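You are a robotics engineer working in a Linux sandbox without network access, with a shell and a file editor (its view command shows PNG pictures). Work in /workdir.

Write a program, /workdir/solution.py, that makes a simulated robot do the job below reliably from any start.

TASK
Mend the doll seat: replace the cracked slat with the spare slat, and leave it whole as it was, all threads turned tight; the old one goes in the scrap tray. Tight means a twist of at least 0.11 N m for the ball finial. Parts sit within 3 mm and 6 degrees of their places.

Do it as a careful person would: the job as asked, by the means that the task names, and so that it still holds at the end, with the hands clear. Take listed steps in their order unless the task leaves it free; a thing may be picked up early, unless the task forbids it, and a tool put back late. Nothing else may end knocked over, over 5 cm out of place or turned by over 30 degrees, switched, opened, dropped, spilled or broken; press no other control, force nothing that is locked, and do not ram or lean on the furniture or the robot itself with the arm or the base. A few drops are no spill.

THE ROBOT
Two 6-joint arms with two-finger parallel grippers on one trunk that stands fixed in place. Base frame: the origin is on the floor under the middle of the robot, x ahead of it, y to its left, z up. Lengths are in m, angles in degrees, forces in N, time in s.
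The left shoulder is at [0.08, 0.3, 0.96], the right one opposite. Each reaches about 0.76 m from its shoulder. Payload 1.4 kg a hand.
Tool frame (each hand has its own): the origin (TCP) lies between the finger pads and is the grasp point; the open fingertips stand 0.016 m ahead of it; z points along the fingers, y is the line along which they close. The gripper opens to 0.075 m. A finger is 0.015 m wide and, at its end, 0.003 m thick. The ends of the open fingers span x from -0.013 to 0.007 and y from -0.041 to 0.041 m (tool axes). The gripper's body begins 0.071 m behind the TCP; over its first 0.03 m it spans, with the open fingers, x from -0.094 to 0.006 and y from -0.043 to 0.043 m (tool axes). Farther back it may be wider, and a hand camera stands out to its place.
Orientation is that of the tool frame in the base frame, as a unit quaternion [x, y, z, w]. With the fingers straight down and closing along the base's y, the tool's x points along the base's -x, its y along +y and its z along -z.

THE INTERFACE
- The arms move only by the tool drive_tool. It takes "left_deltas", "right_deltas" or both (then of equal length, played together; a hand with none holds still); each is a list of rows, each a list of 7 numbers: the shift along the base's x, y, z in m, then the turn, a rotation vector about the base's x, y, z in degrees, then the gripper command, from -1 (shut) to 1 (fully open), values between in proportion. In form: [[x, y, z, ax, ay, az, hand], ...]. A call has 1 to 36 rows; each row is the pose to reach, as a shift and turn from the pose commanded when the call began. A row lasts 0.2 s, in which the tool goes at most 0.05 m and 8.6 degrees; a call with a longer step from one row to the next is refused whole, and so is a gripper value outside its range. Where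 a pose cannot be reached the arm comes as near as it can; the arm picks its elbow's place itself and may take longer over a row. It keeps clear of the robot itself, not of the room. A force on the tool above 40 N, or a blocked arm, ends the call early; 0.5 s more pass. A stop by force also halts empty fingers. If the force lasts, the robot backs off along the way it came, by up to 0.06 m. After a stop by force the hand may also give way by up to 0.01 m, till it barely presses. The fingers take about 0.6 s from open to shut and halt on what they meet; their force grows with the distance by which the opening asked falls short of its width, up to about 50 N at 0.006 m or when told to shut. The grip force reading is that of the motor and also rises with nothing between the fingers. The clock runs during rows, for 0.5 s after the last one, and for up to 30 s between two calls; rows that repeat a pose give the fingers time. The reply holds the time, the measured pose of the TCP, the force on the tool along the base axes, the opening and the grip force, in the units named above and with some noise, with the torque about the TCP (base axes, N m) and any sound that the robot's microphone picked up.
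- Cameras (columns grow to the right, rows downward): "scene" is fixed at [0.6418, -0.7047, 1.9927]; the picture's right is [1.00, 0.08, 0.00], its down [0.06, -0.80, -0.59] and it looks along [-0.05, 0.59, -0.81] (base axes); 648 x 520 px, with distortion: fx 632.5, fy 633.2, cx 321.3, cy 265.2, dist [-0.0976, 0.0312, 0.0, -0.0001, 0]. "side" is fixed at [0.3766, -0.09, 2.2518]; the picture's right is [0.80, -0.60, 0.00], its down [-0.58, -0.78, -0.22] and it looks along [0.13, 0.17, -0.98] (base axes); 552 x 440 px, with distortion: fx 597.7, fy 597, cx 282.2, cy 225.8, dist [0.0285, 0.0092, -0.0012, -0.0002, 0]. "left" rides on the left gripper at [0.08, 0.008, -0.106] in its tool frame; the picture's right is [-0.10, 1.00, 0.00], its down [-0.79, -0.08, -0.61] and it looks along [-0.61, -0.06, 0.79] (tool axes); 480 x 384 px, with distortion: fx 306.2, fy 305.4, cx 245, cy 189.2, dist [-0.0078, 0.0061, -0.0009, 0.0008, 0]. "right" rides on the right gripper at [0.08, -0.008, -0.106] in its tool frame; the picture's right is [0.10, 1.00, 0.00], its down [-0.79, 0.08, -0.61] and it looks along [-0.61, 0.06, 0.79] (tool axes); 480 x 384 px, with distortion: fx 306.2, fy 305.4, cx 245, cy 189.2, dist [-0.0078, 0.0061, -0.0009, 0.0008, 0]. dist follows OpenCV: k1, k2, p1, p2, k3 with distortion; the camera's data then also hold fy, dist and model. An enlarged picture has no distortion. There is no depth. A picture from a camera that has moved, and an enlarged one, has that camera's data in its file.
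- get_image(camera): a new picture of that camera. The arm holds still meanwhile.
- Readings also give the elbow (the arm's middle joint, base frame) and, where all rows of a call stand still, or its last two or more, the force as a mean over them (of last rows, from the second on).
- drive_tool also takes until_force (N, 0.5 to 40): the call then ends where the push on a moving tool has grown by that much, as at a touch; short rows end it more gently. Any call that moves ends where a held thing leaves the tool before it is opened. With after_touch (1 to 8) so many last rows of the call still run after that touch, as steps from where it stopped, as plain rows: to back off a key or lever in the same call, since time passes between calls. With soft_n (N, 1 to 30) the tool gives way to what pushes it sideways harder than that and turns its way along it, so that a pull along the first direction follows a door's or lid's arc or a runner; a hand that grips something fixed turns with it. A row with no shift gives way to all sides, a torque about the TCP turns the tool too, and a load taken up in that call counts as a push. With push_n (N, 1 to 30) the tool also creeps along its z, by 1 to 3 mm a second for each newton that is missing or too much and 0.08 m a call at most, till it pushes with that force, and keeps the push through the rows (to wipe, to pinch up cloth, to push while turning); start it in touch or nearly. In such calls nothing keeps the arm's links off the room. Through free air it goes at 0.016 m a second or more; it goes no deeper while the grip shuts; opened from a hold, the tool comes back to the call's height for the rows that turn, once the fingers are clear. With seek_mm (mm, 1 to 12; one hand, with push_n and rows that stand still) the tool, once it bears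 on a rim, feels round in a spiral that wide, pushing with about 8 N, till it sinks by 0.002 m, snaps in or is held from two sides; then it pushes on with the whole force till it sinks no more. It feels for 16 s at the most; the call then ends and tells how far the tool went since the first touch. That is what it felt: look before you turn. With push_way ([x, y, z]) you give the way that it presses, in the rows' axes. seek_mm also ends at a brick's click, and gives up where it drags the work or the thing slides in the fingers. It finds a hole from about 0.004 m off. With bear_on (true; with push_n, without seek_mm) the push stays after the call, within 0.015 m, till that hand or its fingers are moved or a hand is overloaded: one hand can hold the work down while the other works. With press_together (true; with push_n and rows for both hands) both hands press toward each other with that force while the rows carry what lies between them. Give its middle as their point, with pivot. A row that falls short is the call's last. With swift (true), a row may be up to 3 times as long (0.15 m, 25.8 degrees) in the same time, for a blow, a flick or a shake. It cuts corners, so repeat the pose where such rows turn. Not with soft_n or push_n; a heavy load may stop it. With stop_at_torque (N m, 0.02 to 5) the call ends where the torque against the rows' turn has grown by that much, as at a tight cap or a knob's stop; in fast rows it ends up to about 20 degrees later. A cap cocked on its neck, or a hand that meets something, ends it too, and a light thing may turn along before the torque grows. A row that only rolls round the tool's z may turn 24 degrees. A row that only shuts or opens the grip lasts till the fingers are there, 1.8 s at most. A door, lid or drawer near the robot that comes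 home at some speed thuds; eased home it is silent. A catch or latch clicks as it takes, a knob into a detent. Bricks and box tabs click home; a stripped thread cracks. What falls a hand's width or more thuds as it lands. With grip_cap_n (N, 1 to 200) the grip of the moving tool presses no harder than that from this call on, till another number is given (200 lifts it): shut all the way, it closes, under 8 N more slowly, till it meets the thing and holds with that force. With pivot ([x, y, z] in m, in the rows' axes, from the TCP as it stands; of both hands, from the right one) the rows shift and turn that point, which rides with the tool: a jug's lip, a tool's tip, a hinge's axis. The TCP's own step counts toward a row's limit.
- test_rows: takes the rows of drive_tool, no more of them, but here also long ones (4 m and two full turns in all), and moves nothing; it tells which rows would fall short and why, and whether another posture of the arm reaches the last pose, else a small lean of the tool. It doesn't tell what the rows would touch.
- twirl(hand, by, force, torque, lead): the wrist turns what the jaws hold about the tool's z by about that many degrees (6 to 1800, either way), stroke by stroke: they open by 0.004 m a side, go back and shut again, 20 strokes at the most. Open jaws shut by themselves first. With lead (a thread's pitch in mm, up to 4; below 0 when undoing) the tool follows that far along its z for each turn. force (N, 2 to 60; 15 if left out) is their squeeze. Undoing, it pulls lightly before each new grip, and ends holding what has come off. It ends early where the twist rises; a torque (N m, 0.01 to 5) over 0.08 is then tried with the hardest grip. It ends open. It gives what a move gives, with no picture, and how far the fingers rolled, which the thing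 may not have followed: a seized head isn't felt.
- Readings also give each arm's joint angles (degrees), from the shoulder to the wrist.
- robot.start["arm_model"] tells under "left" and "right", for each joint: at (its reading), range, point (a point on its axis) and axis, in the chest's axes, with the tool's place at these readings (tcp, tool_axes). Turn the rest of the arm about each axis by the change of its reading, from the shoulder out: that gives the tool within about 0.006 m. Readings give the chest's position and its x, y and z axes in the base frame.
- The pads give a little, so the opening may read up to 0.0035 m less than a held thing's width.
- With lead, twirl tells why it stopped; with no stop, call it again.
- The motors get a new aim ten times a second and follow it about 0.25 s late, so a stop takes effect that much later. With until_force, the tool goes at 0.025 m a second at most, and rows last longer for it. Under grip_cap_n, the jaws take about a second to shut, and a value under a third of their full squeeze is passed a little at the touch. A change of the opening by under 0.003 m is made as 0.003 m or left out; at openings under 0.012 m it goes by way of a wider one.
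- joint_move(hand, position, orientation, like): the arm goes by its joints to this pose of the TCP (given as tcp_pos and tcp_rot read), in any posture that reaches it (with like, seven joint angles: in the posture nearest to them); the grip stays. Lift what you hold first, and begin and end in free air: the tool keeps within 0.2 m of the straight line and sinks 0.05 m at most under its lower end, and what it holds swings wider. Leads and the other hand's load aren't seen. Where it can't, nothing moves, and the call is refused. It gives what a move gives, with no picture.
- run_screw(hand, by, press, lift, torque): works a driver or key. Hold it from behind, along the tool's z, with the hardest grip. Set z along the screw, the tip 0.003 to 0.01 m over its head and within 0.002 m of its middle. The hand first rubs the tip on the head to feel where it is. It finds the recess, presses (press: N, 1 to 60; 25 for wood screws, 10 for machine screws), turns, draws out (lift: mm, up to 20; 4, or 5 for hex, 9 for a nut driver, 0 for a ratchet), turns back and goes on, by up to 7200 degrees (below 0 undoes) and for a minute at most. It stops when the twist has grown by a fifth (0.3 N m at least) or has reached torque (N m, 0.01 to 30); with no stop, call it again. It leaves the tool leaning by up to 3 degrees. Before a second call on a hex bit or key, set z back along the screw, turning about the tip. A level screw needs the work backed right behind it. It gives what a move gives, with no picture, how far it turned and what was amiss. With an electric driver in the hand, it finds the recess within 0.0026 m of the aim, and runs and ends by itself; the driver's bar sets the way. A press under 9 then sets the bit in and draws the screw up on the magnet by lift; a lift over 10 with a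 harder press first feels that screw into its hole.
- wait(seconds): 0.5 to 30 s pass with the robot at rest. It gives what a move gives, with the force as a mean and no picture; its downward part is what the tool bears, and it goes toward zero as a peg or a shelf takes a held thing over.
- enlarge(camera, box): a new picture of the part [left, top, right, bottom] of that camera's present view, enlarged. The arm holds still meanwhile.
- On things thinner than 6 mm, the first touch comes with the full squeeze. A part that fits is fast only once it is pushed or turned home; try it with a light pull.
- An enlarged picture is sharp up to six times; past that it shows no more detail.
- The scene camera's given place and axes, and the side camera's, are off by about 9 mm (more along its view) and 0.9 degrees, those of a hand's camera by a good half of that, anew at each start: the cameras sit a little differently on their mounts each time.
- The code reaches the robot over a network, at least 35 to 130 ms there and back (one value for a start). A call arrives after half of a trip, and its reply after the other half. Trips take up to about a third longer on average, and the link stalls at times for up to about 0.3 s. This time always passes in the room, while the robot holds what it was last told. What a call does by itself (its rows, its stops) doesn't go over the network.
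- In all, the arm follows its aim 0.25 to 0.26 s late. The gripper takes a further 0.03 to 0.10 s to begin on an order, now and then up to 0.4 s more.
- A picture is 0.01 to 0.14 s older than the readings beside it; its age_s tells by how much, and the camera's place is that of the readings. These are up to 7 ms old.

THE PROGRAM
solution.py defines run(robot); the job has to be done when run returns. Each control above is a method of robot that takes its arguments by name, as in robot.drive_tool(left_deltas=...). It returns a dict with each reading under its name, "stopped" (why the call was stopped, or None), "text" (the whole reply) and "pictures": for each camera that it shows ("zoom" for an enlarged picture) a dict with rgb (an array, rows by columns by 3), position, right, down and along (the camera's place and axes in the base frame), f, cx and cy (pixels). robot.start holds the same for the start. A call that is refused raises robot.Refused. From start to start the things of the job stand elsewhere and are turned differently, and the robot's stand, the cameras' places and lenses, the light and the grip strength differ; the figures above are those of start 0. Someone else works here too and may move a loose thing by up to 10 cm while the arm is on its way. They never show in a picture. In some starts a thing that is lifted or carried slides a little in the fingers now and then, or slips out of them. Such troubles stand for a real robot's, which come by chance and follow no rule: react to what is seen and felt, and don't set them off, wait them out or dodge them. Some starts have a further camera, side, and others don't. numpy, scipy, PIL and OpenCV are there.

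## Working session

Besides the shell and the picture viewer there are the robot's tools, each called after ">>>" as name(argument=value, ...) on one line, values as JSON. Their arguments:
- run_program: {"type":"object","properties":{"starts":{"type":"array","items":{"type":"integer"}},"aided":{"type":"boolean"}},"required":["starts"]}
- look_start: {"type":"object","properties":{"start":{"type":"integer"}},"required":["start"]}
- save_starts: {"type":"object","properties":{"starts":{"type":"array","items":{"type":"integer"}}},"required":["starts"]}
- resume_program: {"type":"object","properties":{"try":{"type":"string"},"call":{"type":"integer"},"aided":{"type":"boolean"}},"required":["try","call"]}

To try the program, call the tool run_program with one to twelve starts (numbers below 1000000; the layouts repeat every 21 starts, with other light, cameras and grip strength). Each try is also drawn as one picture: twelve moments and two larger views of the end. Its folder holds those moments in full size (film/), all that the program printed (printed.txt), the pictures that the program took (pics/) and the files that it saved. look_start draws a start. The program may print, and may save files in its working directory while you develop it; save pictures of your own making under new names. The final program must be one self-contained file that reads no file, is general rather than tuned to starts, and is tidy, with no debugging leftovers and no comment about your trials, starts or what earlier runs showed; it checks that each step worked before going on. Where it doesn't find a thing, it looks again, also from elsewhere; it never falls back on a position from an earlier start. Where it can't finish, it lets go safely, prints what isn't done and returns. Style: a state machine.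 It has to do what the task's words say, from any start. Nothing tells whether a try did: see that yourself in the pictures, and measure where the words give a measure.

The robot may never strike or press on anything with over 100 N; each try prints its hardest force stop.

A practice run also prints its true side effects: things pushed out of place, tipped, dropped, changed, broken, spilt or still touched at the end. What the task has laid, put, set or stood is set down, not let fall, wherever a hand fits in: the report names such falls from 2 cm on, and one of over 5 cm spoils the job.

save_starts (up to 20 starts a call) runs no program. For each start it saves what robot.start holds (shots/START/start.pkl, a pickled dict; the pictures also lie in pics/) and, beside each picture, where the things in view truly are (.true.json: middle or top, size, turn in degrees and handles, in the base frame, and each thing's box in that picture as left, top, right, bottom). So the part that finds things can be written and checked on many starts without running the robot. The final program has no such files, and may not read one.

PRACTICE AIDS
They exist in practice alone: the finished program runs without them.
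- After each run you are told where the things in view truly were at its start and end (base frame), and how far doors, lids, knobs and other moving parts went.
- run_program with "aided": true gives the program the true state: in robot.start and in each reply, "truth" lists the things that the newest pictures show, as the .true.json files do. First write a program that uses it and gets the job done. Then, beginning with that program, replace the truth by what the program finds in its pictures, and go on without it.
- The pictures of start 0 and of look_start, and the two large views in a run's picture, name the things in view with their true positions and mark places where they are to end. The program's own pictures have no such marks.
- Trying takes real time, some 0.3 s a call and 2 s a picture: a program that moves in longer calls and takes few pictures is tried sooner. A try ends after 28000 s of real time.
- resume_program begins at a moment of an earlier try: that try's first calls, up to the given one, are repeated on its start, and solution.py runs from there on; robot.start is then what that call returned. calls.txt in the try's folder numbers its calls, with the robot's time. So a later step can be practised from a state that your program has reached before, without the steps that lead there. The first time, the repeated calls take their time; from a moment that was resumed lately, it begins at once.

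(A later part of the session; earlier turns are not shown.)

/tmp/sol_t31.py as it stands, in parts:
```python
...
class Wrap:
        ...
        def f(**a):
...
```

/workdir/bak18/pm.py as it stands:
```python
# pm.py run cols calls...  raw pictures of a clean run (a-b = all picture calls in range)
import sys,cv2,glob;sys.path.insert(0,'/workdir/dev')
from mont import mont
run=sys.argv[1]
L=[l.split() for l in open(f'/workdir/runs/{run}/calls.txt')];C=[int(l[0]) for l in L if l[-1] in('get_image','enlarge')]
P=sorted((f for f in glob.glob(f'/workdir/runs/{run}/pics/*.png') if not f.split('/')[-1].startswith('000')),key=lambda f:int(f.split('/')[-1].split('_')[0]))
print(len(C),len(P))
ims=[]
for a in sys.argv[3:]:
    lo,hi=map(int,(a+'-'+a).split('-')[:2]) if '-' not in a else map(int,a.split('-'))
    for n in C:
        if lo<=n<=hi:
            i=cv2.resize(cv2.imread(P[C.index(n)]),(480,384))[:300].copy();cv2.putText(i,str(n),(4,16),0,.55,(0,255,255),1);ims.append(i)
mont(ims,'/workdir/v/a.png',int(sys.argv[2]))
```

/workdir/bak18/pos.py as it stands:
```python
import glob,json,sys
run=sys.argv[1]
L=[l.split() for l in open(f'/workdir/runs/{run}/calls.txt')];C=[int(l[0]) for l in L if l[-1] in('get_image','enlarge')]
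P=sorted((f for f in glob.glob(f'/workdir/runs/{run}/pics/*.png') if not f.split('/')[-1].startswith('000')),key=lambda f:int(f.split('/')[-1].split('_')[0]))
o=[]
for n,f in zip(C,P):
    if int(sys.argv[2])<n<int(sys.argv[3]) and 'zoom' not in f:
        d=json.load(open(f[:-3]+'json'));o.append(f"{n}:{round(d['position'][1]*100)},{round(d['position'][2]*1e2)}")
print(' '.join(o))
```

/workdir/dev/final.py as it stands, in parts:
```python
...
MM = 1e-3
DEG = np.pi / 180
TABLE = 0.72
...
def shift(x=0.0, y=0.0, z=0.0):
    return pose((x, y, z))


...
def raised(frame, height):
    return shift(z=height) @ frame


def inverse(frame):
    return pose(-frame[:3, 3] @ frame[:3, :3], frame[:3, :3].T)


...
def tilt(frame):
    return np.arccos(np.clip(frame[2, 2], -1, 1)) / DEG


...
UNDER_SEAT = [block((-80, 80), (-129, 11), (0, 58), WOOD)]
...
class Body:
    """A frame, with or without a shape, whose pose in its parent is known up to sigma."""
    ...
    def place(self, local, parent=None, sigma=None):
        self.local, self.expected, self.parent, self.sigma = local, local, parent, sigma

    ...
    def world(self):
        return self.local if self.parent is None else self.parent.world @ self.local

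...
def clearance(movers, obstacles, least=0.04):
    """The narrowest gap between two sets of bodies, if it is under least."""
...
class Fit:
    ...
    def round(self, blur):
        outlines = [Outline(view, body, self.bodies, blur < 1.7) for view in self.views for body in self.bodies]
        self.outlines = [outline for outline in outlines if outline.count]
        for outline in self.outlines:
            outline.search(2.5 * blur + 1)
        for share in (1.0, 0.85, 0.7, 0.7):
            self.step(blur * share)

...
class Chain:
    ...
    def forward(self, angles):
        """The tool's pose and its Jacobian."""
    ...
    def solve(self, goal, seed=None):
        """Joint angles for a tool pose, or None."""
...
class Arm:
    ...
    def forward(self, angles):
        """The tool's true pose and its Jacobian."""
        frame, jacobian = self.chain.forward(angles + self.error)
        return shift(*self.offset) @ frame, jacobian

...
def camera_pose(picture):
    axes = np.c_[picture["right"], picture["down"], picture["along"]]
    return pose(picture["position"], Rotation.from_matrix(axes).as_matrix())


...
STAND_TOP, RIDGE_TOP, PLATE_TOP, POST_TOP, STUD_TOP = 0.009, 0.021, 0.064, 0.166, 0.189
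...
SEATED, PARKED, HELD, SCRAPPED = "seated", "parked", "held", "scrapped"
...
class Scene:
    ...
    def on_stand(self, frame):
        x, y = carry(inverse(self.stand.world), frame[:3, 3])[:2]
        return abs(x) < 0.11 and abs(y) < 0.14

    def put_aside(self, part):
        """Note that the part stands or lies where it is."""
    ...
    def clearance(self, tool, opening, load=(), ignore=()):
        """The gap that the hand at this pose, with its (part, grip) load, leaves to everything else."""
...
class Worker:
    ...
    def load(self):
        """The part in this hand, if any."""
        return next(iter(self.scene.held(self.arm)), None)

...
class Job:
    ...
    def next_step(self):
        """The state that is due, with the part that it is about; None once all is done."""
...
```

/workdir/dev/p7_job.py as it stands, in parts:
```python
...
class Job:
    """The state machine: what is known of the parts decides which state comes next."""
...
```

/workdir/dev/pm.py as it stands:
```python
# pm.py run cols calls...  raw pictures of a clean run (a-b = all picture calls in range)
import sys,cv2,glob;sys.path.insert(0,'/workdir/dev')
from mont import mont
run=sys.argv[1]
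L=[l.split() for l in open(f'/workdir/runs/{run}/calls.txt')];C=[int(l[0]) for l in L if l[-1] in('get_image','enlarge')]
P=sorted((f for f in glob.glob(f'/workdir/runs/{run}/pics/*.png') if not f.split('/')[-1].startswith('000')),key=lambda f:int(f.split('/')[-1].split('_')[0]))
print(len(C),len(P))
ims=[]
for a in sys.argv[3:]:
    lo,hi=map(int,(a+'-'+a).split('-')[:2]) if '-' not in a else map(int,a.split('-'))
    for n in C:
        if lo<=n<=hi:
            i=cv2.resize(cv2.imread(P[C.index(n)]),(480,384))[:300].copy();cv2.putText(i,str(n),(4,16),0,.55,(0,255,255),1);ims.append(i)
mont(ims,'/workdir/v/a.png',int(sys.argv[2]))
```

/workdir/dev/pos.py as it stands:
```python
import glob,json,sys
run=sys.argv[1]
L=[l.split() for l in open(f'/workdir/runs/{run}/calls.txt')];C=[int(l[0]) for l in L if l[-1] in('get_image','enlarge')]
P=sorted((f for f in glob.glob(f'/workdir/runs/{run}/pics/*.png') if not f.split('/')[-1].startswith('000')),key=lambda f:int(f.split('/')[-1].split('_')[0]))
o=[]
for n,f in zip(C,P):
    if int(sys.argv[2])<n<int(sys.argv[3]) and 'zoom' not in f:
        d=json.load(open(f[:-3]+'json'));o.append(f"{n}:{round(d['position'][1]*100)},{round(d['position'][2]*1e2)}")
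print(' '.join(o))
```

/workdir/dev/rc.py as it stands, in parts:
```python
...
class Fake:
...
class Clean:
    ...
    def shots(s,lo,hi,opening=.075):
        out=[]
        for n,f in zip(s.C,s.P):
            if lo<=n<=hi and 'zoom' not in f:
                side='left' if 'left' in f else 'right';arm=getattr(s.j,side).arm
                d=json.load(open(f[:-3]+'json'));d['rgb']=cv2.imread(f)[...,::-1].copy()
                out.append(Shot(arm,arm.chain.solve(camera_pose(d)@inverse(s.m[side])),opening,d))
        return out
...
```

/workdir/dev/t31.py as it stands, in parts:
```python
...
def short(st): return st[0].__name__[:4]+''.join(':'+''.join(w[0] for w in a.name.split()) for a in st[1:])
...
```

View /workdir/v/a.png

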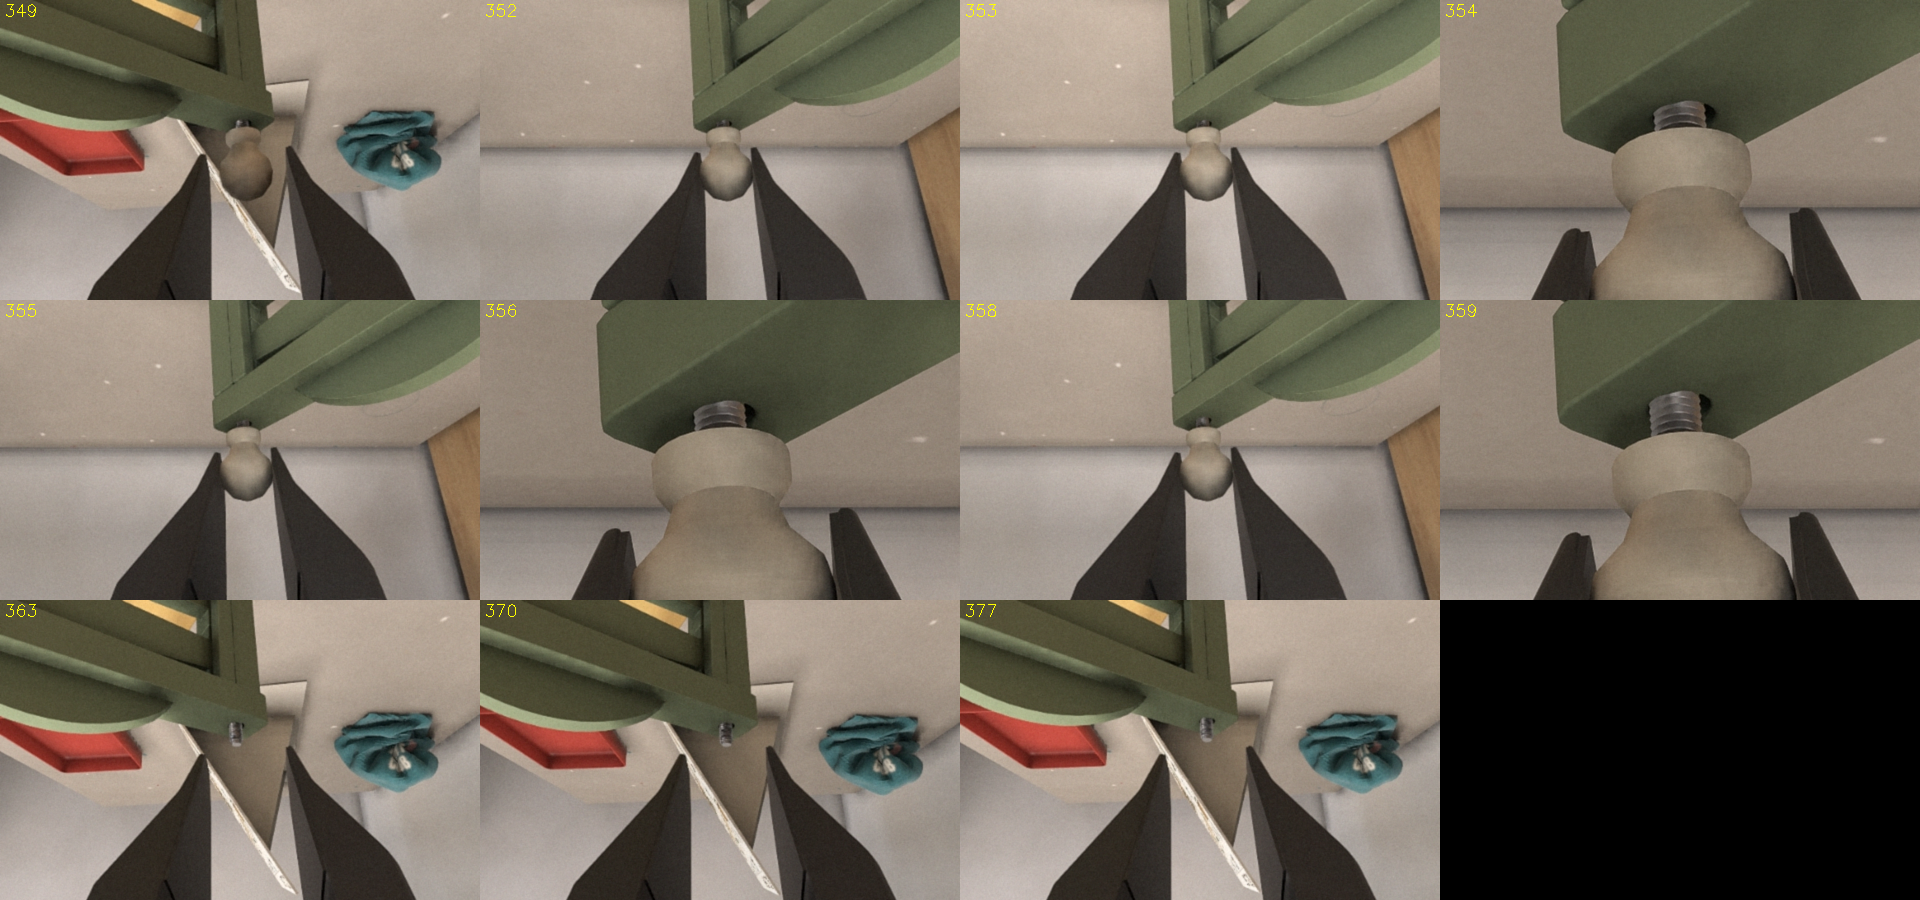

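```bash
cd /workdir/dev; cat > t80.py <<'E'
import glob,json,sys,numpy as np
for run in sorted(glob.glob('/workdir/runs/07[146]_start*')):
    L=[l.split() for l in open(f'{run}/calls.txt')];C=[int(l[0]) for l in L if l[-1] in('get_image','enlarge')]
    K={int(l[0]):l[-1] for l in L}
    P=sorted((f for f in glob.glob(f'{run}/pics/*.png') if not f.split('/')[-1].startswith('000')),key=lambda f:int(f.split('/')[-1].split('_')[0]))
    F=dict(zip(C,P))
    def tcp(n):
        d=json.load(open(F[n][:-3]+'json'));R=np.c_[d['right'],d['down'],d['along']]
        M=np.array([[-.1,1,0],[-.79,-.08,-.61],[-.61,-.06,.79]])
        return np.array(d['position'])+R@(M@-np.array([.08,.008,-.106]))
    o=[]
    pat=['get_image','get_image','enlarge','get_image','enlarge','drive_tool','get_image','enlarge']
    for n in C:
        if [K.get(n+i) for i in range(8)]==pat and n+6 in F:
            a,b=tcp(n+3),tcp(n+6)
            if abs(a[2]-.92)<.03: o.append(f"{n}:{(b-a)[2]*1e3:.1f}@{np.hypot(a[0]-.08,a[1]-.3)*100:.0f}")
    print(run[-12:],' '.join(o))
E
python3 t80.py
```

```text
/071_start66 136:9.0@34 324:6.8@49
/071_start67 141:7.3@34 364:9.7@46
/071_start68 134:9.5@29 267:8.4@43
/071_start69 148:9.1@33 349:7.1@48
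/071_start70 139:8.1@35 323:6.5@48
/071_start71 145:8.7@30 317:7.0@43
/071_start72 143:7.8@32 322:8.0@46
/071_start73 186:7.5@39 392:9.2@47
/071_start74 143:8.0@37 326:6.9@48
/071_start75 192:10.4@42 356:7.6@51
/071_start76 171:8.1@36 349:6.9@46
/071_start77 194:6.4@41 348:5.8@48
074_start108 140:9.0@34 356:8.6@49
/074_start88 152:8.0@34 367:9.4@47
/074_start89 141:8.9@29 298:8.3@43
/074_start90 151:8.2@33 341:5.7@48
/074_start91 158:9.0@34 364:7.2@49
/074_start92 151:8.8@29 319:9.4@42
/074_start93 165:8.2@32 326:6.9@46
/074_start94 165:6.2@39 372:6.5@46
/074_start95 110:5.1@37 134:7.9@36 306:8.2@47
/074_start96 228:11.7@42 464:8.7@51
/074_start97 158:9.8@36 322:8.3@46
/074_start99 151:9.1@36 367:6.7@51
076_start100 165:7.9@38 381:7.2@49
076_start101 245:9.5@43 367:8.9@45
076_start102 169:8.1@29 339:10.9@39
076_start103 143:10.0@35 352:1.9@50
076_start104 212:0.8@42 232:10.4@42 372:7.7@47
076_start105 160:8.9@35 304:8.6@47
076_start106 151:8.7@39 350:6.7@51
076_start107 153:10.0@36 400:6.7@51
076_start109 144:7.4@34 346:8.1@46
076_start110 157:8.5@28 316:6.9@42
/076_start93 144:8.8@32 284:4.5@45
/076_start98 175:8.5@42 326:7.4@48
```

```bash
cd /workdir/dev; cat t54.py; cat mk.sh; cat e26.py; cat e30.py; grep -n "def top_rail" -A12 dims.py p2_shapes.py; grep -n "^FINGERS\|^PALM\|^WRIST\|^FOREARM\|^OFF_TABLE" -A4 dims.py p2_shapes.py
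```

```text
exec(open('t31.py').read().split("if __name__")[0])
out=[]
def sd(w,part,place):
    tool=place@part.grip;L=inverse(w.scene.stand.world)
    out.append(f"{''.join(x[0] for x in part.name.split())}{(carry(L,place[:3,3])[:2]*1e3).round().astype(int).tolist()}r{round(w.reach(part.grip,[place]))}")
    set_down(w,part,place)
Worker.set_down=sd
for n in range(int(sys.argv[1]),21,2):
    out.clear();r=play(n,0);print(n,r[0],len(r[2]),*out,r[3] or '',flush=True)
#!/bin/bash
# ./mk.sh files... ; CP=run:start:call embeds a checkpoint
cd /workdir/dev; cat p1_geom.py p2_shapes.py dims.py p3_vision.py p4_arm.py p5_scene.py p6_work.py p7_job.py dbg.py xdev.py "$@" > ../solution.py
if [ -n "$CP" ]; then IFS=: read r s n <<<"$CP"; echo "CP_N=$n;CP='$(base64 -w0 ../runs/${r}_start$s/cp_$n.pkl)'" >> ../solution.py; else echo "CP=None" >> ../solution.py; fi
python3 -m py_compile ../solution.py
def run(robot): drive(robot)
class Forced(Exception): pass
BAD={};FORCE=[False];SKIP=[False]
_note=note
def note(*a):
    _note(*a)
    if a[0]=='rigid' and FORCE[0]: FORCE[0]=False;raise Forced()
_enter,_slide,_stop=Worker.enter,Worker.slide_home,stop_here
def enter(self,part,home):
    k=part.kind;lead=k.lead;mode=BAD.pop(part.name,None)
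    if mode:
        k.lead=lead@shift(.062)@turn(z=2.4)@shift(-.062);FORCE[0]=True;SKIP[0]=mode=='letgo';log('BAD ENTRY',mode)
    try: _enter(self,part,home)
    except Forced: pass
    finally: k.lead=lead;FORCE[0]=False
def slide(self,part,home):
    if SKIP[0]: SKIP[0]=False;return self.let_go(part,self.scene.put_home)
    _slide(self,part,home)
def stop_here(job,step):
    if SHORT and job.cracked and job.cracked.status==SCRAPPED and job.scene.rail.at_home and not job.upset:
        job.left.face_seat(0);log('END',*[(t['name'][:7],round(t['centre'][2]*1e3),t['tilt']) for t in job.link.robot.truth if 'centre' in t]);print('rail home');return True
    return _stop(job,step)
Worker.enter,Worker.slide_home=enter,slide
SHORT=True;PLAN=None
def run(robot):
    if PLAN is None and not CP:
        r=np.random.default_rng(int(abs(sum(robot.start['pictures']['scene']['position']))*1e5))
        o=["park top rail","park top slat","park top rail","fit spare slat","fit top slat","fit top rail","park middle slat"]
        DROPS.append((o[r.integers(len(o))],1,float(r.uniform(.35,.9))))
        print(DROPS,BAD)
    drive(robot)
dims.py:13:def top_rail():
dims.py-14-    plan = (0, 11), (82, 11), (84, 9)
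dims.py-15-    halves = [Solid([(end * x, side * y, z) for x, y in plan for side in (-1, 1) for z in (0, 14)], GREEN)
dims.py-16-              for end in (-1, 1)]
dims.py-17-    crest = plate([(41.5 * x, 33 - 19 * x * x) for x in np.linspace(-1, 1, 13)], 4, GREEN)
dims.py-18-    return [*halves, crest] + [turned([(3.6, 13.9), (3.6, 14.03)], HOLE, x=x) for x in (-72, 72)]
dims.py-19-
dims.py-20-
dims.py-21-def back_slat():
dims.py-22-    tabs = [block((side * 57.7, side * 65.5), (-4, 4), (0, 34), GREEN) for side in (-1, 1)]
dims.py-23-    cuts = np.linspace(-1, 1, 7)
dims.py-24-    return tabs + [plate([(57.7 * x, z) for x in ends for z in (8.7, 29.5 - 5.1 * x * x)], 4, GREEN)
dims.py-25-                   for ends in zip(cuts, cuts[1:])]
dims.py:58:FINGERS = {side: finger(side) for side in (-1, 1)}
dims.py:59:PALM = [block((-94, 9), (-45, 45), (-110, -64), HAND)]
dims.py:60:WRIST = [block((9, 70), (-20, 20), (-130, -112), HAND), block((70, 106), (-27, 27), (-136, -97), HAND),
dims.py-61-         turned([(32, -110), (32, -135)], HAND, x=-44, sides=8), turned([(62, -135), (62, -215)], HAND, x=-44, sides=8)]
dims.py:62:FOREARM = [turned([(85, -130), (85, -215)], HAND, x=-44, sides=12)]
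dims.py-63-UNDER_SEAT = [block((-80, 80), (-129, 11), (0, 58), WOOD)]
dims.py-64-TRUNK = [block((-100, 140), (-450, 450), (840, 920), HAND)]
dims.py:65:OFF_TABLE = [block((-300, -170), (170, 600), (0, 500), UNKNOWN)]     # past the table's end, seen from the slat stand
dims.py-66-
```

```bash
cd /workdir/dev; cat t31.py; cat xdev.py; nproc
```

```text
import sys,pickle,time
exec(open('/tmp/sol_t31.py').read())
def note(*a): pass
def log(*a): pass
from ortho import things,get
class Fake:
    class Refused(Exception): pass
    def __init__(s,n): s.start=pickle.load(open(f'/workdir/shots/{n}/start.pkl','rb'))
def permits(arm,tools):
    sg=1 if arm.side=='left' else -1
    return all(arm.room(t)>2 and np.hypot(t[0,3]-.06,t[1,3]-.3*sg)>(.157 if sg*azimuth(arm,t[:3,3])<35 else .225) for t in tools)
Arm.permits=permits
def take(w,part,grip): w.arm.body.place(part.world@grip);w.hold(part);part.kind is FINIALS or w.square_up(part,grip)
def set_down(w,part,place): w.aloft(place@part.grip);part.place(place);w.scene.put_aside(part)
def fly(w,goal): w.aloft(goal);w.arm.body.place(goal)
def home(w,part,h=None): w.scene.put_home(part);part.tight=True
def unscrew(w,f): p,a,b=w.sweep(f);assert b-a>=30;take(w,f,ball_grip(b-heading(f.world),p))
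def slide(w,place): w.scene.seat.place(place)
def tray(w,s): s.hang(SCRAPPED,None,None)
nop=lambda *a,**k:None
for k,f in dict(take=take,take_over=take,set_down=set_down,fly=fly,slide_home=home,start_thread=home,unscrew=unscrew,slide_seat=slide,lay_in_tray=tray,lift=nop,measure=nop,withdraw=nop,rest=nop,enter=nop,perch=nop,draw_out=nop,face_seat=nop,examine=lambda w,p:setattr(p,'unsure',False)).items(): setattr(Worker,k,f)
Scene.gauge=nop
def inspect(j): j.inspected=True
Job.inspect=inspect
def world(n,crack):
    j=Job(Fake(n));sc=j.scene;T=things(n)
    for b,k in((sc.seat,'top rail'),(sc.stand,'slat stand'),(sc.tray,'scrap')):
        t=get(T,k);b.place(on_table(*t.get('centre',t.get('top'))[:2],t['yaw']),None,b.sigma);b.known=True
    sc.spare.place(sc.stand.world@shift(0,-.03,.009));sc.spare.known=True;j.seat_place=sc.seat.world
    sc.finials.sort(key=lambda part: np.linalg.norm(part.world[:3, 3] - j.left.arm.chain.points[0]))
    j.cracked=sc.slats[crack];sc.spare.home=j.cracked.home;return j
def short(st): return st[0].__name__[:4]+''.join(':'+''.join(w[0] for w in a.name.split()) for a in st[1:])
def play(n,crack,rng=None,verbose=False):
    j=world(n,crack);sc=j.scene;seq=[];when=rng.integers(0,12) if rng else -1;k=0;what=None
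    while (st:=j.next_step()) and len(seq)<70:
        if j.left.load:
            if k==when:
                p=j.left.load
                for _ in range(99):
                    c=sc.seat.world[:2,3]*(u:=rng.random())+(1-u)*carry(sc.stand.world,[0,.2,0])[:2]+rng.normal(0,.06,2)
                    F=on_table(*c,rng.uniform(0,360))@p.kind.lying
                    if clearance([Body(F,p.shape)],[t for t in sc.things if t is not p])>.003 and clearance([Body(F,p.shape)],[Body(sc.seat.world,[block((-82,82),(-131,13),(0,60),WOOD)])])>0: break
                p.place(F);sc.put_aside(p);seq=['DROP'];what=p.name,c.round(2),round(np.hypot(c[0]-.06,c[1]-.3),2),round(1e3*clearance([p],[t for t in sc.things if t is not p],.1));k+=1;continue
            k+=1
        seq.append(short(st))
        try: st[0](*st[1:])
        except Trouble as e: return False,what,seq,e
    return st is None,what,seq,None
if __name__=='__main__':
  if sys.argv[1]=='plain':
    for n in range(21):
        t=time.time();ok,_,seq,e=play(n,0);print(n,ok,len(seq),e,round(time.time()-t),seq[-3:] if not ok else '',flush=True)
  else:
    for i in range(int(sys.argv[1]),int(sys.argv[2])):
        rng=np.random.default_rng(i);ok,what,seq,e=play(i%21,0,rng);print(i,ok,what,' '.join(seq[1:7]),e or '',flush=True)
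import pickle,io,base64,time,traceback
np.set_printoptions(precision=2,suppress=True,linewidth=200)
def mmdeg(e): return np.r_[e[:3]*1e3,e[3:]/DEG].round(2)
NOW=[0];SHOT=[0];DRAW=[True];PROF={}
def log(*a):
    with open('log.txt','a') as f: print(*a,file=f)
def note(*a): log(f'{NOW[0]:.0f}',*a)
def show(fit,scene,arm):
    SHOT[0]+=1;n=arm.link.robot.n
    if DRAW[0]:
        ims=[cv2.resize(draw(fit,v,1),(480,384)) for v in fit.views];cv2.imwrite(f'f{n:04d}.jpg',np.hstack(ims))
    names=[('seat',scene.seat),('stand',scene.stand),('tray',scene.tray)]+[(p.name.replace(' ','')[:6],p) for p in scene.parts]
    S=[(k,*fit.support(b)) for k,b in names]
    log(f'      look#{n}',(arm.error/DEG).round(1),'seat',(scene.seat.world[:2,3]*1e3).round(),round(heading(scene.seat.world)),' '.join(f'{k}:{a}/{b}' for k,a,b in S if b))
def rep(tag,a): log(tag,NOW[0],a.side,(a.tool[:3,3]*1e3).round(1),'F',a.reading('force'),'M',a.reading('moment'),'op',a.opening,a.reading('grasp_force'))
def keep(name,arm,box=None):
    p=arm.link.picture(arm.side,box)
    pickle.dump(dict(pic=dict(p),tool=arm.tool,mount=arm.mount,opening=arm.opening,neutral=arm.neutral,read={k:v for k,v in arm.link.readings.items() if k not in('pictures','text')}),open(name+'.pkl','wb'))
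    cv2.imwrite(name+'.png',p['rgb'][...,::-1])
def szoom(link,name,P,half=54,cam='scene'):
    p=link.robot.get_image(camera=cam)['pictures'][cam]
    L=carry(inverse(camera_pose(p)),P);u,v=L[:2]/L[2]*p['f']+[p['cx'],p['cy']];h,w=p['rgb'].shape[:2];hv=half*h/w
    u=np.clip(u,half,w-half);v=np.clip(v,hv,h-hv);z=link.picture(cam,[u-half,v-hv,u+half,v+hv]);cv2.imwrite(name+'.png',z['rgb'][...,::-1])
def _names(): return {id(v):k for k,v in globals().items() if isinstance(v,type) and v.__module__==Body.__module__ or k in('FRAME','STAND','TRAY','SLATS','RAILS','FINIALS')}
class Wrap:
    def __init__(s,r,n=0): s.r=r;s.n=n;s.start=r.start;s.Refused=r.Refused;s.truth=[];s.seen=[]
    def __getattr__(s,k):
        def f(**a):
            s.n+=1;t=time.time();drop=k=='drive_tool' and inject(a);r=getattr(s.r,k)(**a)
            if drop: r=dict(r,stopped='the held thing left the tool (injected)')
            e=PROF.setdefault(k,[0,0]);e[0]+=1;e[1]=round(e[1]+time.time()-t,1)
            NOW[0]=r.get('time_s',NOW[0])
            if k=='get_image': pickle.dump((s.n,{q:v for q,v in r.items() if q not in('pictures','text')}),open('reads.pkl','ab'))
            if k=='get_image': s.truth=r.get('truth',[]);s.seen+=[t for t in s.truth if 'centre' in t]
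            for key in r:
                if key not in KEYS and r[key] is not None and not key.startswith(('left_','right_')) and not any(w in key for w in('joints allow','taken','every row','times;')): log('   REPLY',s.n,key,str(r[key])[:200])
            return r
        return f
KEYS={'time_s','pictures','text','truth','chest position','chest axes'}
def checkpoint(job,tag=''):
    N=_names();rb=job.link.robot
    class P(pickle.Pickler):
        def persistent_id(s,o): return 'robot' if o is rb else N.get(id(o))
    job.link.readings={k:v for k,v in job.link.readings.items() if k!='pictures'}
    with open(f'cp_{rb.n}.pkl','wb') as f: P(f).dump(job)
    log(f'## cp {rb.n} {tag} t={job.link.readings["time_s"]}')
def restore(robot):
    rb=Wrap(robot,CP_N)
    class U(pickle.Unpickler):
        def persistent_load(s,k): return rb if k=='robot' else globals()[k]
    j=U(io.BytesIO(base64.b64decode(CP))).load();return patch(j)
def patch(j):
    s=j.scene
    for a in s.arms: a.__dict__.setdefault('usual',(a.error,a.offset))
    for t in (s.seat,s.stand,s.tray,*s.parts):
        if not hasattr(t,'stray'): t.last_seen,t.stray=t.world[:2,3],(0.2 if j.seat_place is not None else np.inf)
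    for p in s.parts:
        p.__dict__.setdefault('unsure',False);p.shape=p.kind.shape
    return j
def dumpviews(arm,shots):
    checkpoint(JOB[0],'views');pickle.dump(([(s.arm.side,s.angles,s.opening,dict(s.picture)) for s in shots],arm.link.robot.truth),open(f'views_{arm.link.robot.n}.pkl','wb'))
def tr(link,*names):
    near=np.array(link.readings['left_tcp_pos'])
    r=[(t['name'][:7],*(np.array(t['centre'])*1e3).round().astype(int).tolist(),t['yaw'],t['tilt']) for t in link.robot.truth if any(n in t['name'] for n in names) and 'centre' in t and 'stand' not in t['name'] and ('slat' not in names or np.linalg.norm(t['centre']-near)<.06 or 'frame' in t['name'])]
    if r: log('      truth',*r)


JOB=[None];STEP=['',0];DROPS=[];UNTIL=None
def inject(a):
    j=JOB[0]
    if not j or not DROPS: return False
    for w in (j.left,j.right):
        rows=a.get(w.arm.side+'_deltas')
        if rows and w.load and len(rows)>=4 and np.linalg.norm(rows[-1][:3])>.01 and rows[0][6]<-.99:
            STEP[1]+=1
            for d in DROPS:
                if d[0] in STEP[0] and d[1]==STEP[1]:
                    DROPS.remove(d);k=min(max(1,int(len(rows)*d[2])),28);op=2*(w.arm.opening+.012)/.075-1
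                    a[w.arm.side+'_deltas']=rows[:k]+[rows[k-1][:6]+[op]]*4+[rows[k-1][:6]+[-1.0]]*3
                    log('DROP',d,w.load.name,(w.arm.tool[:3,3]*1e3).round(),(np.array(rows[k-1][:3])*1e3).round());return True
    return False
def dumpshots(job,shots):
    rb=job.link.robot;T={}
    for t in rb.seen: T[(t['name'],*np.round(np.array(t['centre'])*200))]=t
    checkpoint(job,'shots')
    pickle.dump(([(s.arm.side,s.angles,s.opening,dict(s.picture)) for s in shots],list(T.values())),open(f'shots_{rb.n}.pkl','wb'))
    if job.seat_place is not None: log('      truth',*[(t['name'][:7],*(np.array(t['centre'])*1e3).round().astype(int).tolist(),t['yaw'],t['tilt']) for t in T.values() if t['centre'][2]<.8 and t['tilt']>5])
def stop_here(job,step):
    tag=step[0].__name__+' '+' '.join(getattr(a,'name','') for a in step[1:])
    if UNTIL and UNTIL in tag: return True
    JOB[0]=job;STEP[:]=tag,0;job.link.robot.seen=[];checkpoint(job,tag)
def drive(robot,until=None,job=None):
    global UNTIL
    UNTIL=until or UNTIL
    j=job or (restore(robot) if CP else Job(Wrap(robot)))
    try: j.run()
    except Exception as e:
        log('EXC',traceback.format_exc()[-1500:]);print('EXC',repr(e)[:200])
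        return None
    checkpoint(j,'end');log(PROF);return j
2
```

```bash
cd /workdir/dev; ./mk.sh e26.py; cp ../solution.py /tmp/sol_t31.py; cp final.py ../solution.py
cat > t81.py <<'E'
# displaced standing parts at fetch time
exec(open('t31.py').read().split("if __name__")[0])
import copy
def finish(j,part):
    seq=[]
    while (st:=j.next_step()) and len(seq)<8 and not part.status==SEATED:
        seq.append(short(st))
        for k in range(5):
            j.scene.leeway=6*MM*k;j.attempt=0
            try: st[0](*st[1:]);break
            except Trouble as e: err=e
        else: return False,seq,err
        if k: seq[-1]+=f'!{k}'
    return part.status==SEATED,seq,None
def snap(j): return [(p,p.local,p.parent,p.sigma,p.status,p.tight,p.unsure) for p in j.scene.parts]
def back(S):
    for p,l,pa,s,st,t,u in S: p.place(l,pa,s);p.status,p.tight,p.unsure=st,t,u
which=sys.argv[2].split(',');N=int(sys.argv[3])
for n in range(int(sys.argv[1]),21,2):
    rng=np.random.default_rng(n);j=world(n,0);sc=j.scene;t=time.time();res=[]
    while (st:=j.next_step()):
        if st[0].__name__=='fetch' and any(w in st[1].name for w in which):
            p=st[1];S=snap(j);W=p.world
            for i in range(N):
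                for _ in range(200):
                    d=rng.uniform(.05,.1);a=rng.uniform(0,6.28);F=shift(d*np.cos(a),d*np.sin(a))@W
                    F[2,3]=TABLE+STAND_TOP*sc.on_stand(F)
                    if clearance([Body(raised(F,.002),p.shape)],[t for t in sc.things if t is not p]+[Body(sc.seat.world,UNDER_SEAT)])>.001 and clearance([Body(F,p.shape)],[t for t in sc.things if t is not p and t is not sc.stand])>.008: break
                p.place(F);sc.put_aside(p);cs=clearance([p],[sc.seat],.2);co=clearance([p],[t for t in sc.parts if t is not p and t.status==PARKED],.2)
                ok,seq,e=finish(j,p)
                res.append('.' if ok and len(seq)==2 and '!' not in seq[0] else '+' if ok else f"[{short(st)[5:]} {F[:2,3].round(2)} seat{cs*1e3:.0f} oth{co*1e3:.0f} {seq[-1]} {str(e)[-12:]}]")
                back(S);sc.leeway=0
            res.append(' ')
        st[0](*st[1:])
    print(n,round(time.time()-t),''.join(res),flush=True)
E
(OMP_NUM_THREADS=1 timeout 500 python3 t81.py 0 rail,middle,finial 4 > /tmp/a0 2>&1 &  OMP_NUM_THREADS=1 timeout 500 python3 t81.py 1 rail,middle,finial 4 > /tmp/a1 2>&1; wait); cat /tmp/a0 /tmp/a1
```

```text
0 27 .... .... .... .+++ 
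2 44 +[ms [0.49 0.52] seat150 oth9 fetc:ms out of reach][ms [0.46 0.57] seat200 oth10 fetc:ms out of reach]. .... .... ++++ 
4 22 .... .... .... .... 
6 32 .... [tr [0.55 0.53] seat197 oth25 fetc:tr out of reach][tr [0.51 0.59] seat200 oth82 fetc:tr out of reach].[tr [0.55 0.6 ] seat200 oth88 fetc:tr out of reach] .... +... 
8 16 .... .... .... .... 
10 26 .... .... .... .... 
12 35 +... [tr [0.51 0.59] seat200 oth133 fetc:tr out of reach][tr [0.58 0.48] seat171 oth25 fetc:tr out of reach]+[tr [0.61 0.55] seat200 oth94 fetc:tr out of reach] .... .... 
14 28 .... [tr [0.57 0.54] seat200 oth103 fetc:tr out of reach][tr [0.55 0.52] seat200 oth80 fetc:tr out of reach].[tr [0.61 0.46] seat170 oth45 fetc:tr out of reach] .... .... 
16 29 ++.. .... .... .... 
18 24 .... .... .... +.++ 
20 22 .... .[tr [0.59 0.59] seat200 oth142 fetc:tr out of reach][tr [0.55 0.6 ] seat200 oth146 fetc:tr out of reach][tr [0.56 0.59] seat200 oth136 fetc:tr out of reach] .... .... 
1 39 ++++ +..+ .... .... 
3 28 +... ...+ .... +... 
5 19 .... .... .... ..+. 
7 25 ..+[ms [0.4  0.48] seat200 oth9 fetc:ms out of reach] .... .... .... 
9 24 ...+ .... .... .... 
11 22 ...+ .... .... +... 
13 21 .... .... .... .... 
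15 46 .... .... .... ++++ 
17 30 .... .[tr [0.46 0.68] seat181 oth85 fetc:tr out of reach][tr [0.5  0.61] seat119 oth18 fetc:tr out of reach][tr [0.44 0.69] seat197 oth97 fetc:tr out of reach] +... .... 
19 18 .... .... .... .... 
```

```bash
cd /workdir/dev; cat rp.py | head -20; cat > t82.py <<'E'
exec(open('rc.py').read())
c=Clean('076_start105')
for n,f in zip(c.C,c.P):
    if 480<n<560 and 'zoom' not in f:
        s=c.shots(n,n)[0];T=s.arm.chain.forward(s.angles)[0]
        if T[2,3]>1.0: print(n,s.arm.side,(T[:3,3]*1e3).round(),(s.angles/DEG).round(),round(tilt(T)))
print(c.j.right.arm.chain.limits.T/DEG)
E
python3 t82.py; python3 pm.py 076_start105 4 496-530
```

```text
import sys;A=sys.argv[1:];sys.argv=sys.argv[:1]
exec(open('/workdir/dev/t25.py').read())
import glob,os,json
from mont import mont
os.chdir('/tmp')
def picture(run,call):
    L=[l.split() for l in open(f'/workdir/runs/{run}/calls.txt')];C=[int(l[0]) for l in L if l[-1] in('get_image','enlarge')]
    P=sorted((f for f in glob.glob(f'/workdir/runs/{run}/pics/*.png') if not f.split('/')[-1].startswith('000')),key=lambda f:int(f.split('/')[-1].split('_')[0]))
    assert len(P)==len(C),(len(P),len(C))
    f=P[C.index(call)];d=json.load(open(f[:-3]+'json'));d['rgb']=cv2.imread(f)[...,::-1].copy();return d
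def show(*a): pass
def log(*a): print(*a)
482 left [ 490.   90. 1102.] [  6.  15. 115. -41.  36.  88.] 90
488 right [ 546.   -6. 1103.] [ 14.  50.  62. -25.  14.  96.] 89
490 right [ 554.   38. 1107.] [ 18.  57.  50. -21.  17.  98.] 89
492 right [ 554.   78. 1107.] [ 22.  62.  39. -15.  21.  96.] 89
494 right [ 564.   90. 1111.] [ 22.  64.  37. -19.  26. 101.] 87
501 right [ 569.   89. 1116.] [ 22.  66.  32. -15.  26. 100.] 87
509 left [ 491.   90. 1103.] [  6.  15. 115. -41.  36.  89.] 90
515 right [ 542.  -10. 1101.] [ 13.  48.  64. -23.  13.  95.] 90
517 right [ 553.   40. 1107.] [ 18.  56.  51. -21.  18.  98.] 89
519 right [ 555.   81. 1109.] [ 22.  62.  38. -14.  22.  96.] 89
521 right [ 564.   86. 1103.] [ 22.  61.  43. -20.  26. 101.] 87
523 right [ 560.   85. 1114.] [22. 62. 37. -9. 25. 94.] 90
530 right [ 563.   83. 1106.] [22. 67. 29. -9. 22. 96.] 89
532 right [ 574.   89. 1113.] [ 22.  70.  24. -11.  26. 101.] 87
540 left [ 494.   93. 1105.] [  6.  15. 114. -39.  35.  87.] 90
546 right [ 547.  -10. 1103.] [ 13.  49.  63. -26.  14.  97.] 89
548 right [ 550.   32. 1110.] [ 17.  53.  55. -23.  18.  97.] 88
550 right [ 552.   75. 1110.] [ 21.  60.  43. -17.  22.  96.] 88
552 right [ 564.   86. 1114.] [ 22.  64.  34. -11.  25.  96.] 88
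[[-148.  -88.    2.  -88.    2. -118.]
 [ 173.  118.  175.   88.  178.  118.]]
199 199
```

View /workdir/v/a.png

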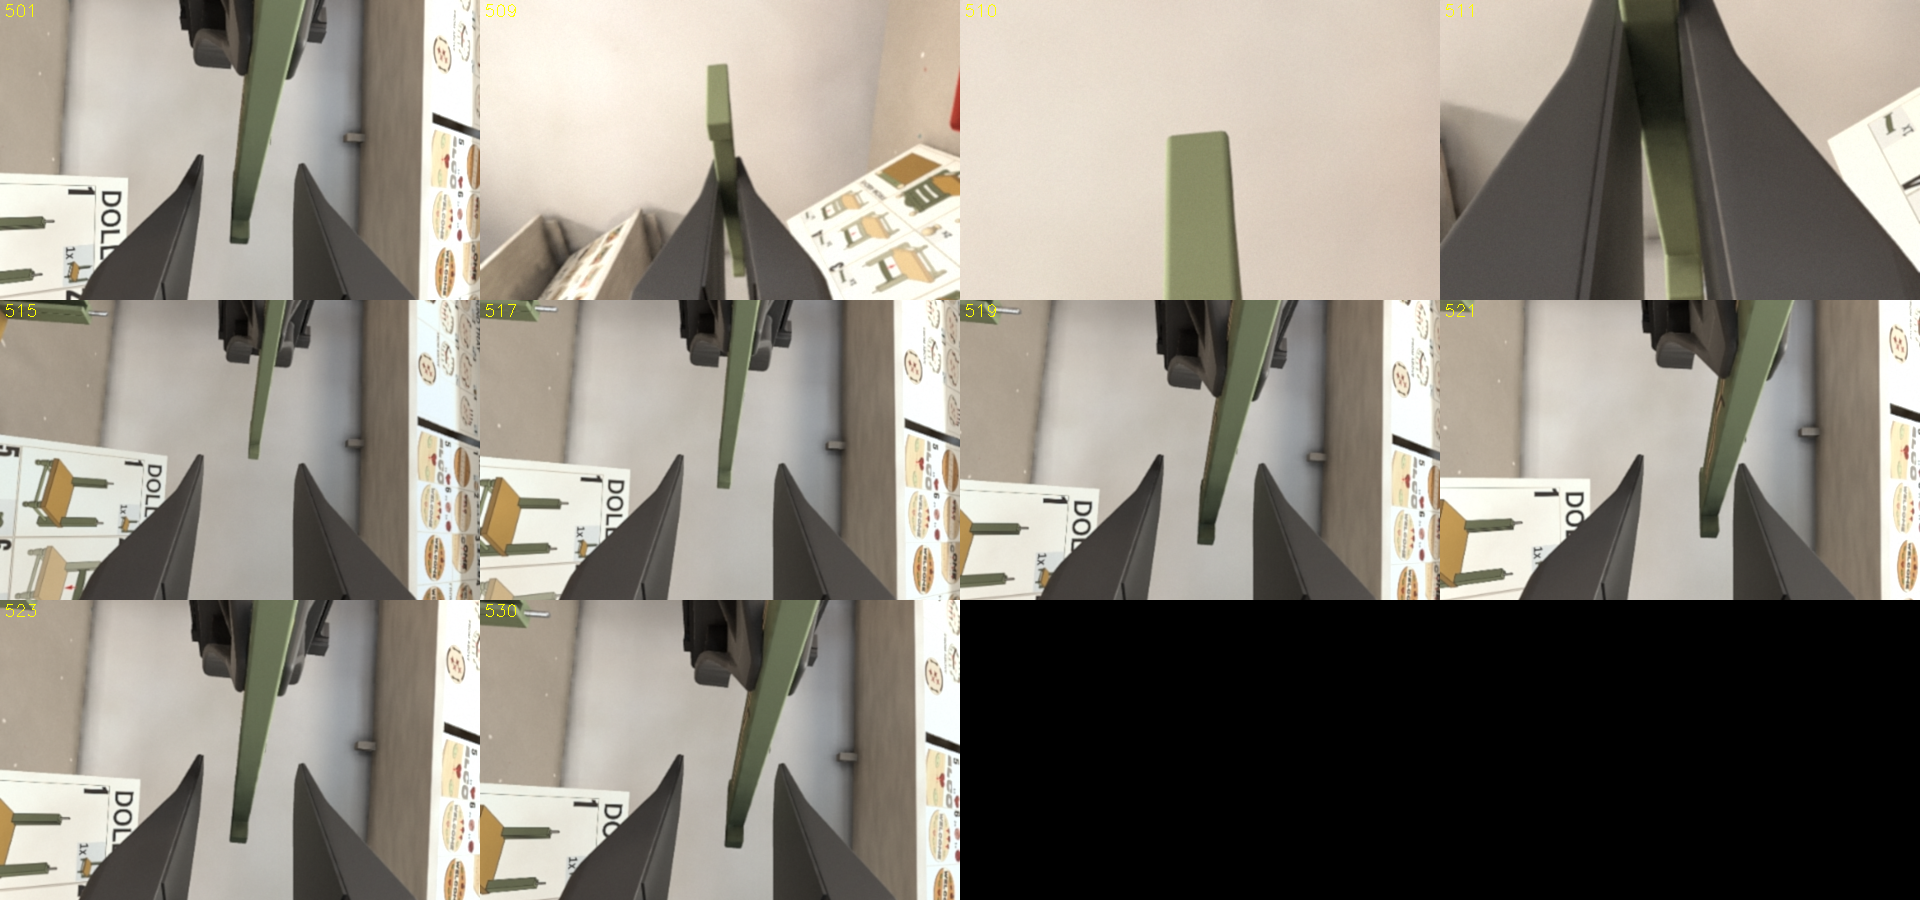

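```bash
cd /workdir/dev; cat > t83.py <<'E'
exec(open('rc.py').read())
j=Job(Fake(105))
for run in sorted(glob.glob('/workdir/runs/07[146]_start*')):
    P=sorted((f for f in glob.glob(f'{run}/pics/*.json') if not f.split('/')[-1].startswith('000') and 'zoom' not in f),key=lambda f:int(f.split('/')[-1].split('_')[0]))
    o=[];l=None
    for f in P:
        d=json.load(open(f))
        if d['position'][2]<1.0: continue
        arm=j.left.arm if 'left' in f else j.right.arm;T=camera_pose(d)@inverse(arm.mount)
        if tilt(T)<110:
            a=arm.chain.solve(T)
            if a is None: continue
            if arm.side=='right': o.append(a/DEG)
            elif l is None: l=T[:2,3],a/DEG
    if o: print(run[-12:],int(run.split('t')[-1])%21,'left',l[0].round(2),l[1].round()[2:5],'n',len(o),'elbow',round(min(x[2] for x in o)),o[-1].round()[3:])
E
python3 t83.py; grep -n "def hand_over" -A46 p7_job.py | head -5
```

```text
/071_start66 3 left [0.52 0.02] [ 89. -30.  28.] n 6 elbow 66 [-26.  34.  92.]
/071_start67 4 left [0.47 0.04] [106. -39.  25.] n 8 elbow 80 [-27.  39.  88.]
/071_start68 5 left [0.46 0.04] [111. -38.  27.] n 7 elbow 93 [-39.  43.  91.]
/071_start69 6 left [0.48 0.1 ] [118. -45.  33.] n 14 elbow 29 [-14.  33.  90.]
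/071_start70 7 left [0.37 0.03] [127. -40.  26.] n 8 elbow 117 [-51.  43.  92.]
/071_start71 8 left [0.45 0.02] [109. -36.  29.] n 5 elbow 97 [-37.  38.  92.]
/071_start72 9 left [0.47 0.01] [105. -36.  31.] n 5 elbow 93 [-37.  36.  92.]
/071_start73 10 left [0.51 0.04] [ 94. -28.  24.] n 7 elbow 85 [-33.  41.  89.]
/071_start74 11 left [0.51 0.06] [ 97. -33.  23.] n 5 elbow 77 [-31.  43.  91.]
/071_start75 12 left [0.43 0.06] [126. -43.  40.] n 6 elbow 77 [-28.  29.  86.]
/071_start76 13 left [0.49 0.02] [101. -35.  31.] n 8 elbow 78 [-28.  36.  88.]
/071_start77 14 left [0.5  0.03] [ 97. -37.  26.] n 5 elbow 70 [-24.  37.  94.]
074_start108 3 left [0.53 0.03] [ 85. -29.  25.] n 5 elbow 70 [-25.  35.  92.]
/074_start88 4 left [0.47 0.05] [107. -40.  24.] n 5 elbow 84 [-32.  38.  91.]
/074_start89 5 left [0.46 0.04] [111. -38.  27.] n 5 elbow 92 [-35.  41.  89.]
/074_start90 6 left [0.42 0.06] [130. -47.  42.] n 9 elbow 79 [-32.  30.  86.]
/074_start91 7 left [0.44 0.04] [114. -38.  24.] n 9 elbow 103 [-42.  42.  89.]
/074_start92 8 left [0.45 0.02] [110. -38.  29.] n 5 elbow 95 [-35.  39.  91.]
/074_start93 9 left [0.47 0.02] [105. -37.  29.] n 11 elbow 89 [-33.  38.  90.]
/074_start94 10 left [0.5  0.04] [ 97. -29.  24.] n 6 elbow 87 [-37.  39.  90.]
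/074_start95 11 left [0.5  0.06] [100. -35.  24.] n 12 elbow 73 [-29.  41.  90.]
/074_start96 12 left [0.43 0.05] [126. -44.  42.] n 6 elbow 77 [-28.  29.  84.]
/074_start97 13 left [0.49 0.02] [100. -34.  29.] n 6 elbow 84 [-31.  34.  90.]
/074_start99 15 left [0.55 0.03] [ 81. -26.  25.] n 6 elbow 33 [ 12.  72. -76.]
076_start100 16 left [0.51 0.02] [ 95. -37.  29.] n 9 elbow 66 [-25.  36.  91.]
076_start101 17 left [0.42 0.07] [131. -45.  41.] n 6 elbow 78 [-27.  30.  87.]
076_start102 18 left [0.45 0.04] [111. -37.  25.] n 5 elbow 96 [-30.  44.  90.]
076_start103 19 left [0.43 0.08] [131. -43.  40.] n 7 elbow 71 [-21.  33.  83.]
076_start104 20 left [0.52 0.03] [ 94. -33.  28.] n 6 elbow 76 [-28.  35.  94.]
076_start105 0 left [0.49 0.09] [113. -41.  33.] n 25 elbow 24 [-8. 26. 96.]
076_start106 1 left [0.48 0.01] [ 98. -37.  26.] n 7 elbow 80 [-35.  37.  92.]
076_start107 2 left [0.44 0.06] [127. -44.  42.] n 6 elbow 65 [-22.  30.  85.]
076_start109 4 left [0.46 0.04] [107. -39.  25.] n 8 elbow 86 [-33.  38.  91.]
076_start110 5 left [0.45 0.04] [112. -39.  27.] n 5 elbow 97 [-36.  45.  89.]
/076_start93 9 left [0.46 0.02] [106. -37.  29.] n 11 elbow 90 [-41.  40.  95.]
/076_start98 14 left [0.5  0.03] [ 98. -36.  28.] n 7 elbow 68 [-19.  37.  93.]
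243:    def hand_over(self, part):
244-        """Pass a slat or the rail, held flat between the shoulders, to the other hand."""
245-        giver, taker = (self.left, self.right) if self.left.load else (self.right, self.left)
246-        giver.focus = part
247-        giver.fly(self.meeting(part, giver, taker)[0] @ part.grip)
```

```bash
cd /workdir/dev; python3 pos.py 076_start109 880 1420 | tr ' ' '\n' | awk -F: '{split($2,a,","); if (a[2]!=p) printf "%s ", $0; p=a[2]}'; echo; python3 pos.py 076_start102 1080 1260
```

```text
888:15,101 892:15,100 896:15,99 900:15,96 902:15,93 909:15,96 912:36,104 919:53,106 921:54,86 923:54,83 934:54,86 939:15,106 941:15,103 955:15,101 986:15,100 990:15,99 994:15,96 1001:15,99 1004:35,104 1011:57,107 1013:58,86 1015:58,83 1026:58,86 1031:15,106 1033:15,103 1045:15,102 1100:15,101 1104:15,100 1111:15,103 1121:48,101 1123:48,81 1134:49,78 1138:49,79 1161:49,82 1167:48,102 1169:48,81 1173:49,80 1179:49,79 1182:49,82 1187:48,102 1189:48,81 1191:48,78 1198:48,79 1202:48,81 1206:5,102 1208:5,99 1212:5,98 1214:5,99 1216:5,98 1220:5,97 1330:4,98 1334:5,102 1336:5,98 1355:5,97 
1083:8,102 1088:8,102 1093:8,102 1098:8,102 1103:8,102 1121:8,102 1141:8,102 1162:26,104 1167:30,106 1169:30,88 1180:47,108 1183:56,112 1186:44,113 1189:24,113 1192:15,112 1195:35,112 1198:44,112 1201:58,113 1204:31,112 1207:8,114 1210:17,112 1213:17,110 1219:-25,109 1222:-16,108 1225:-22,110 1228:-15,110 1231:-28,110 1253:32,87 1258:18,95
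```

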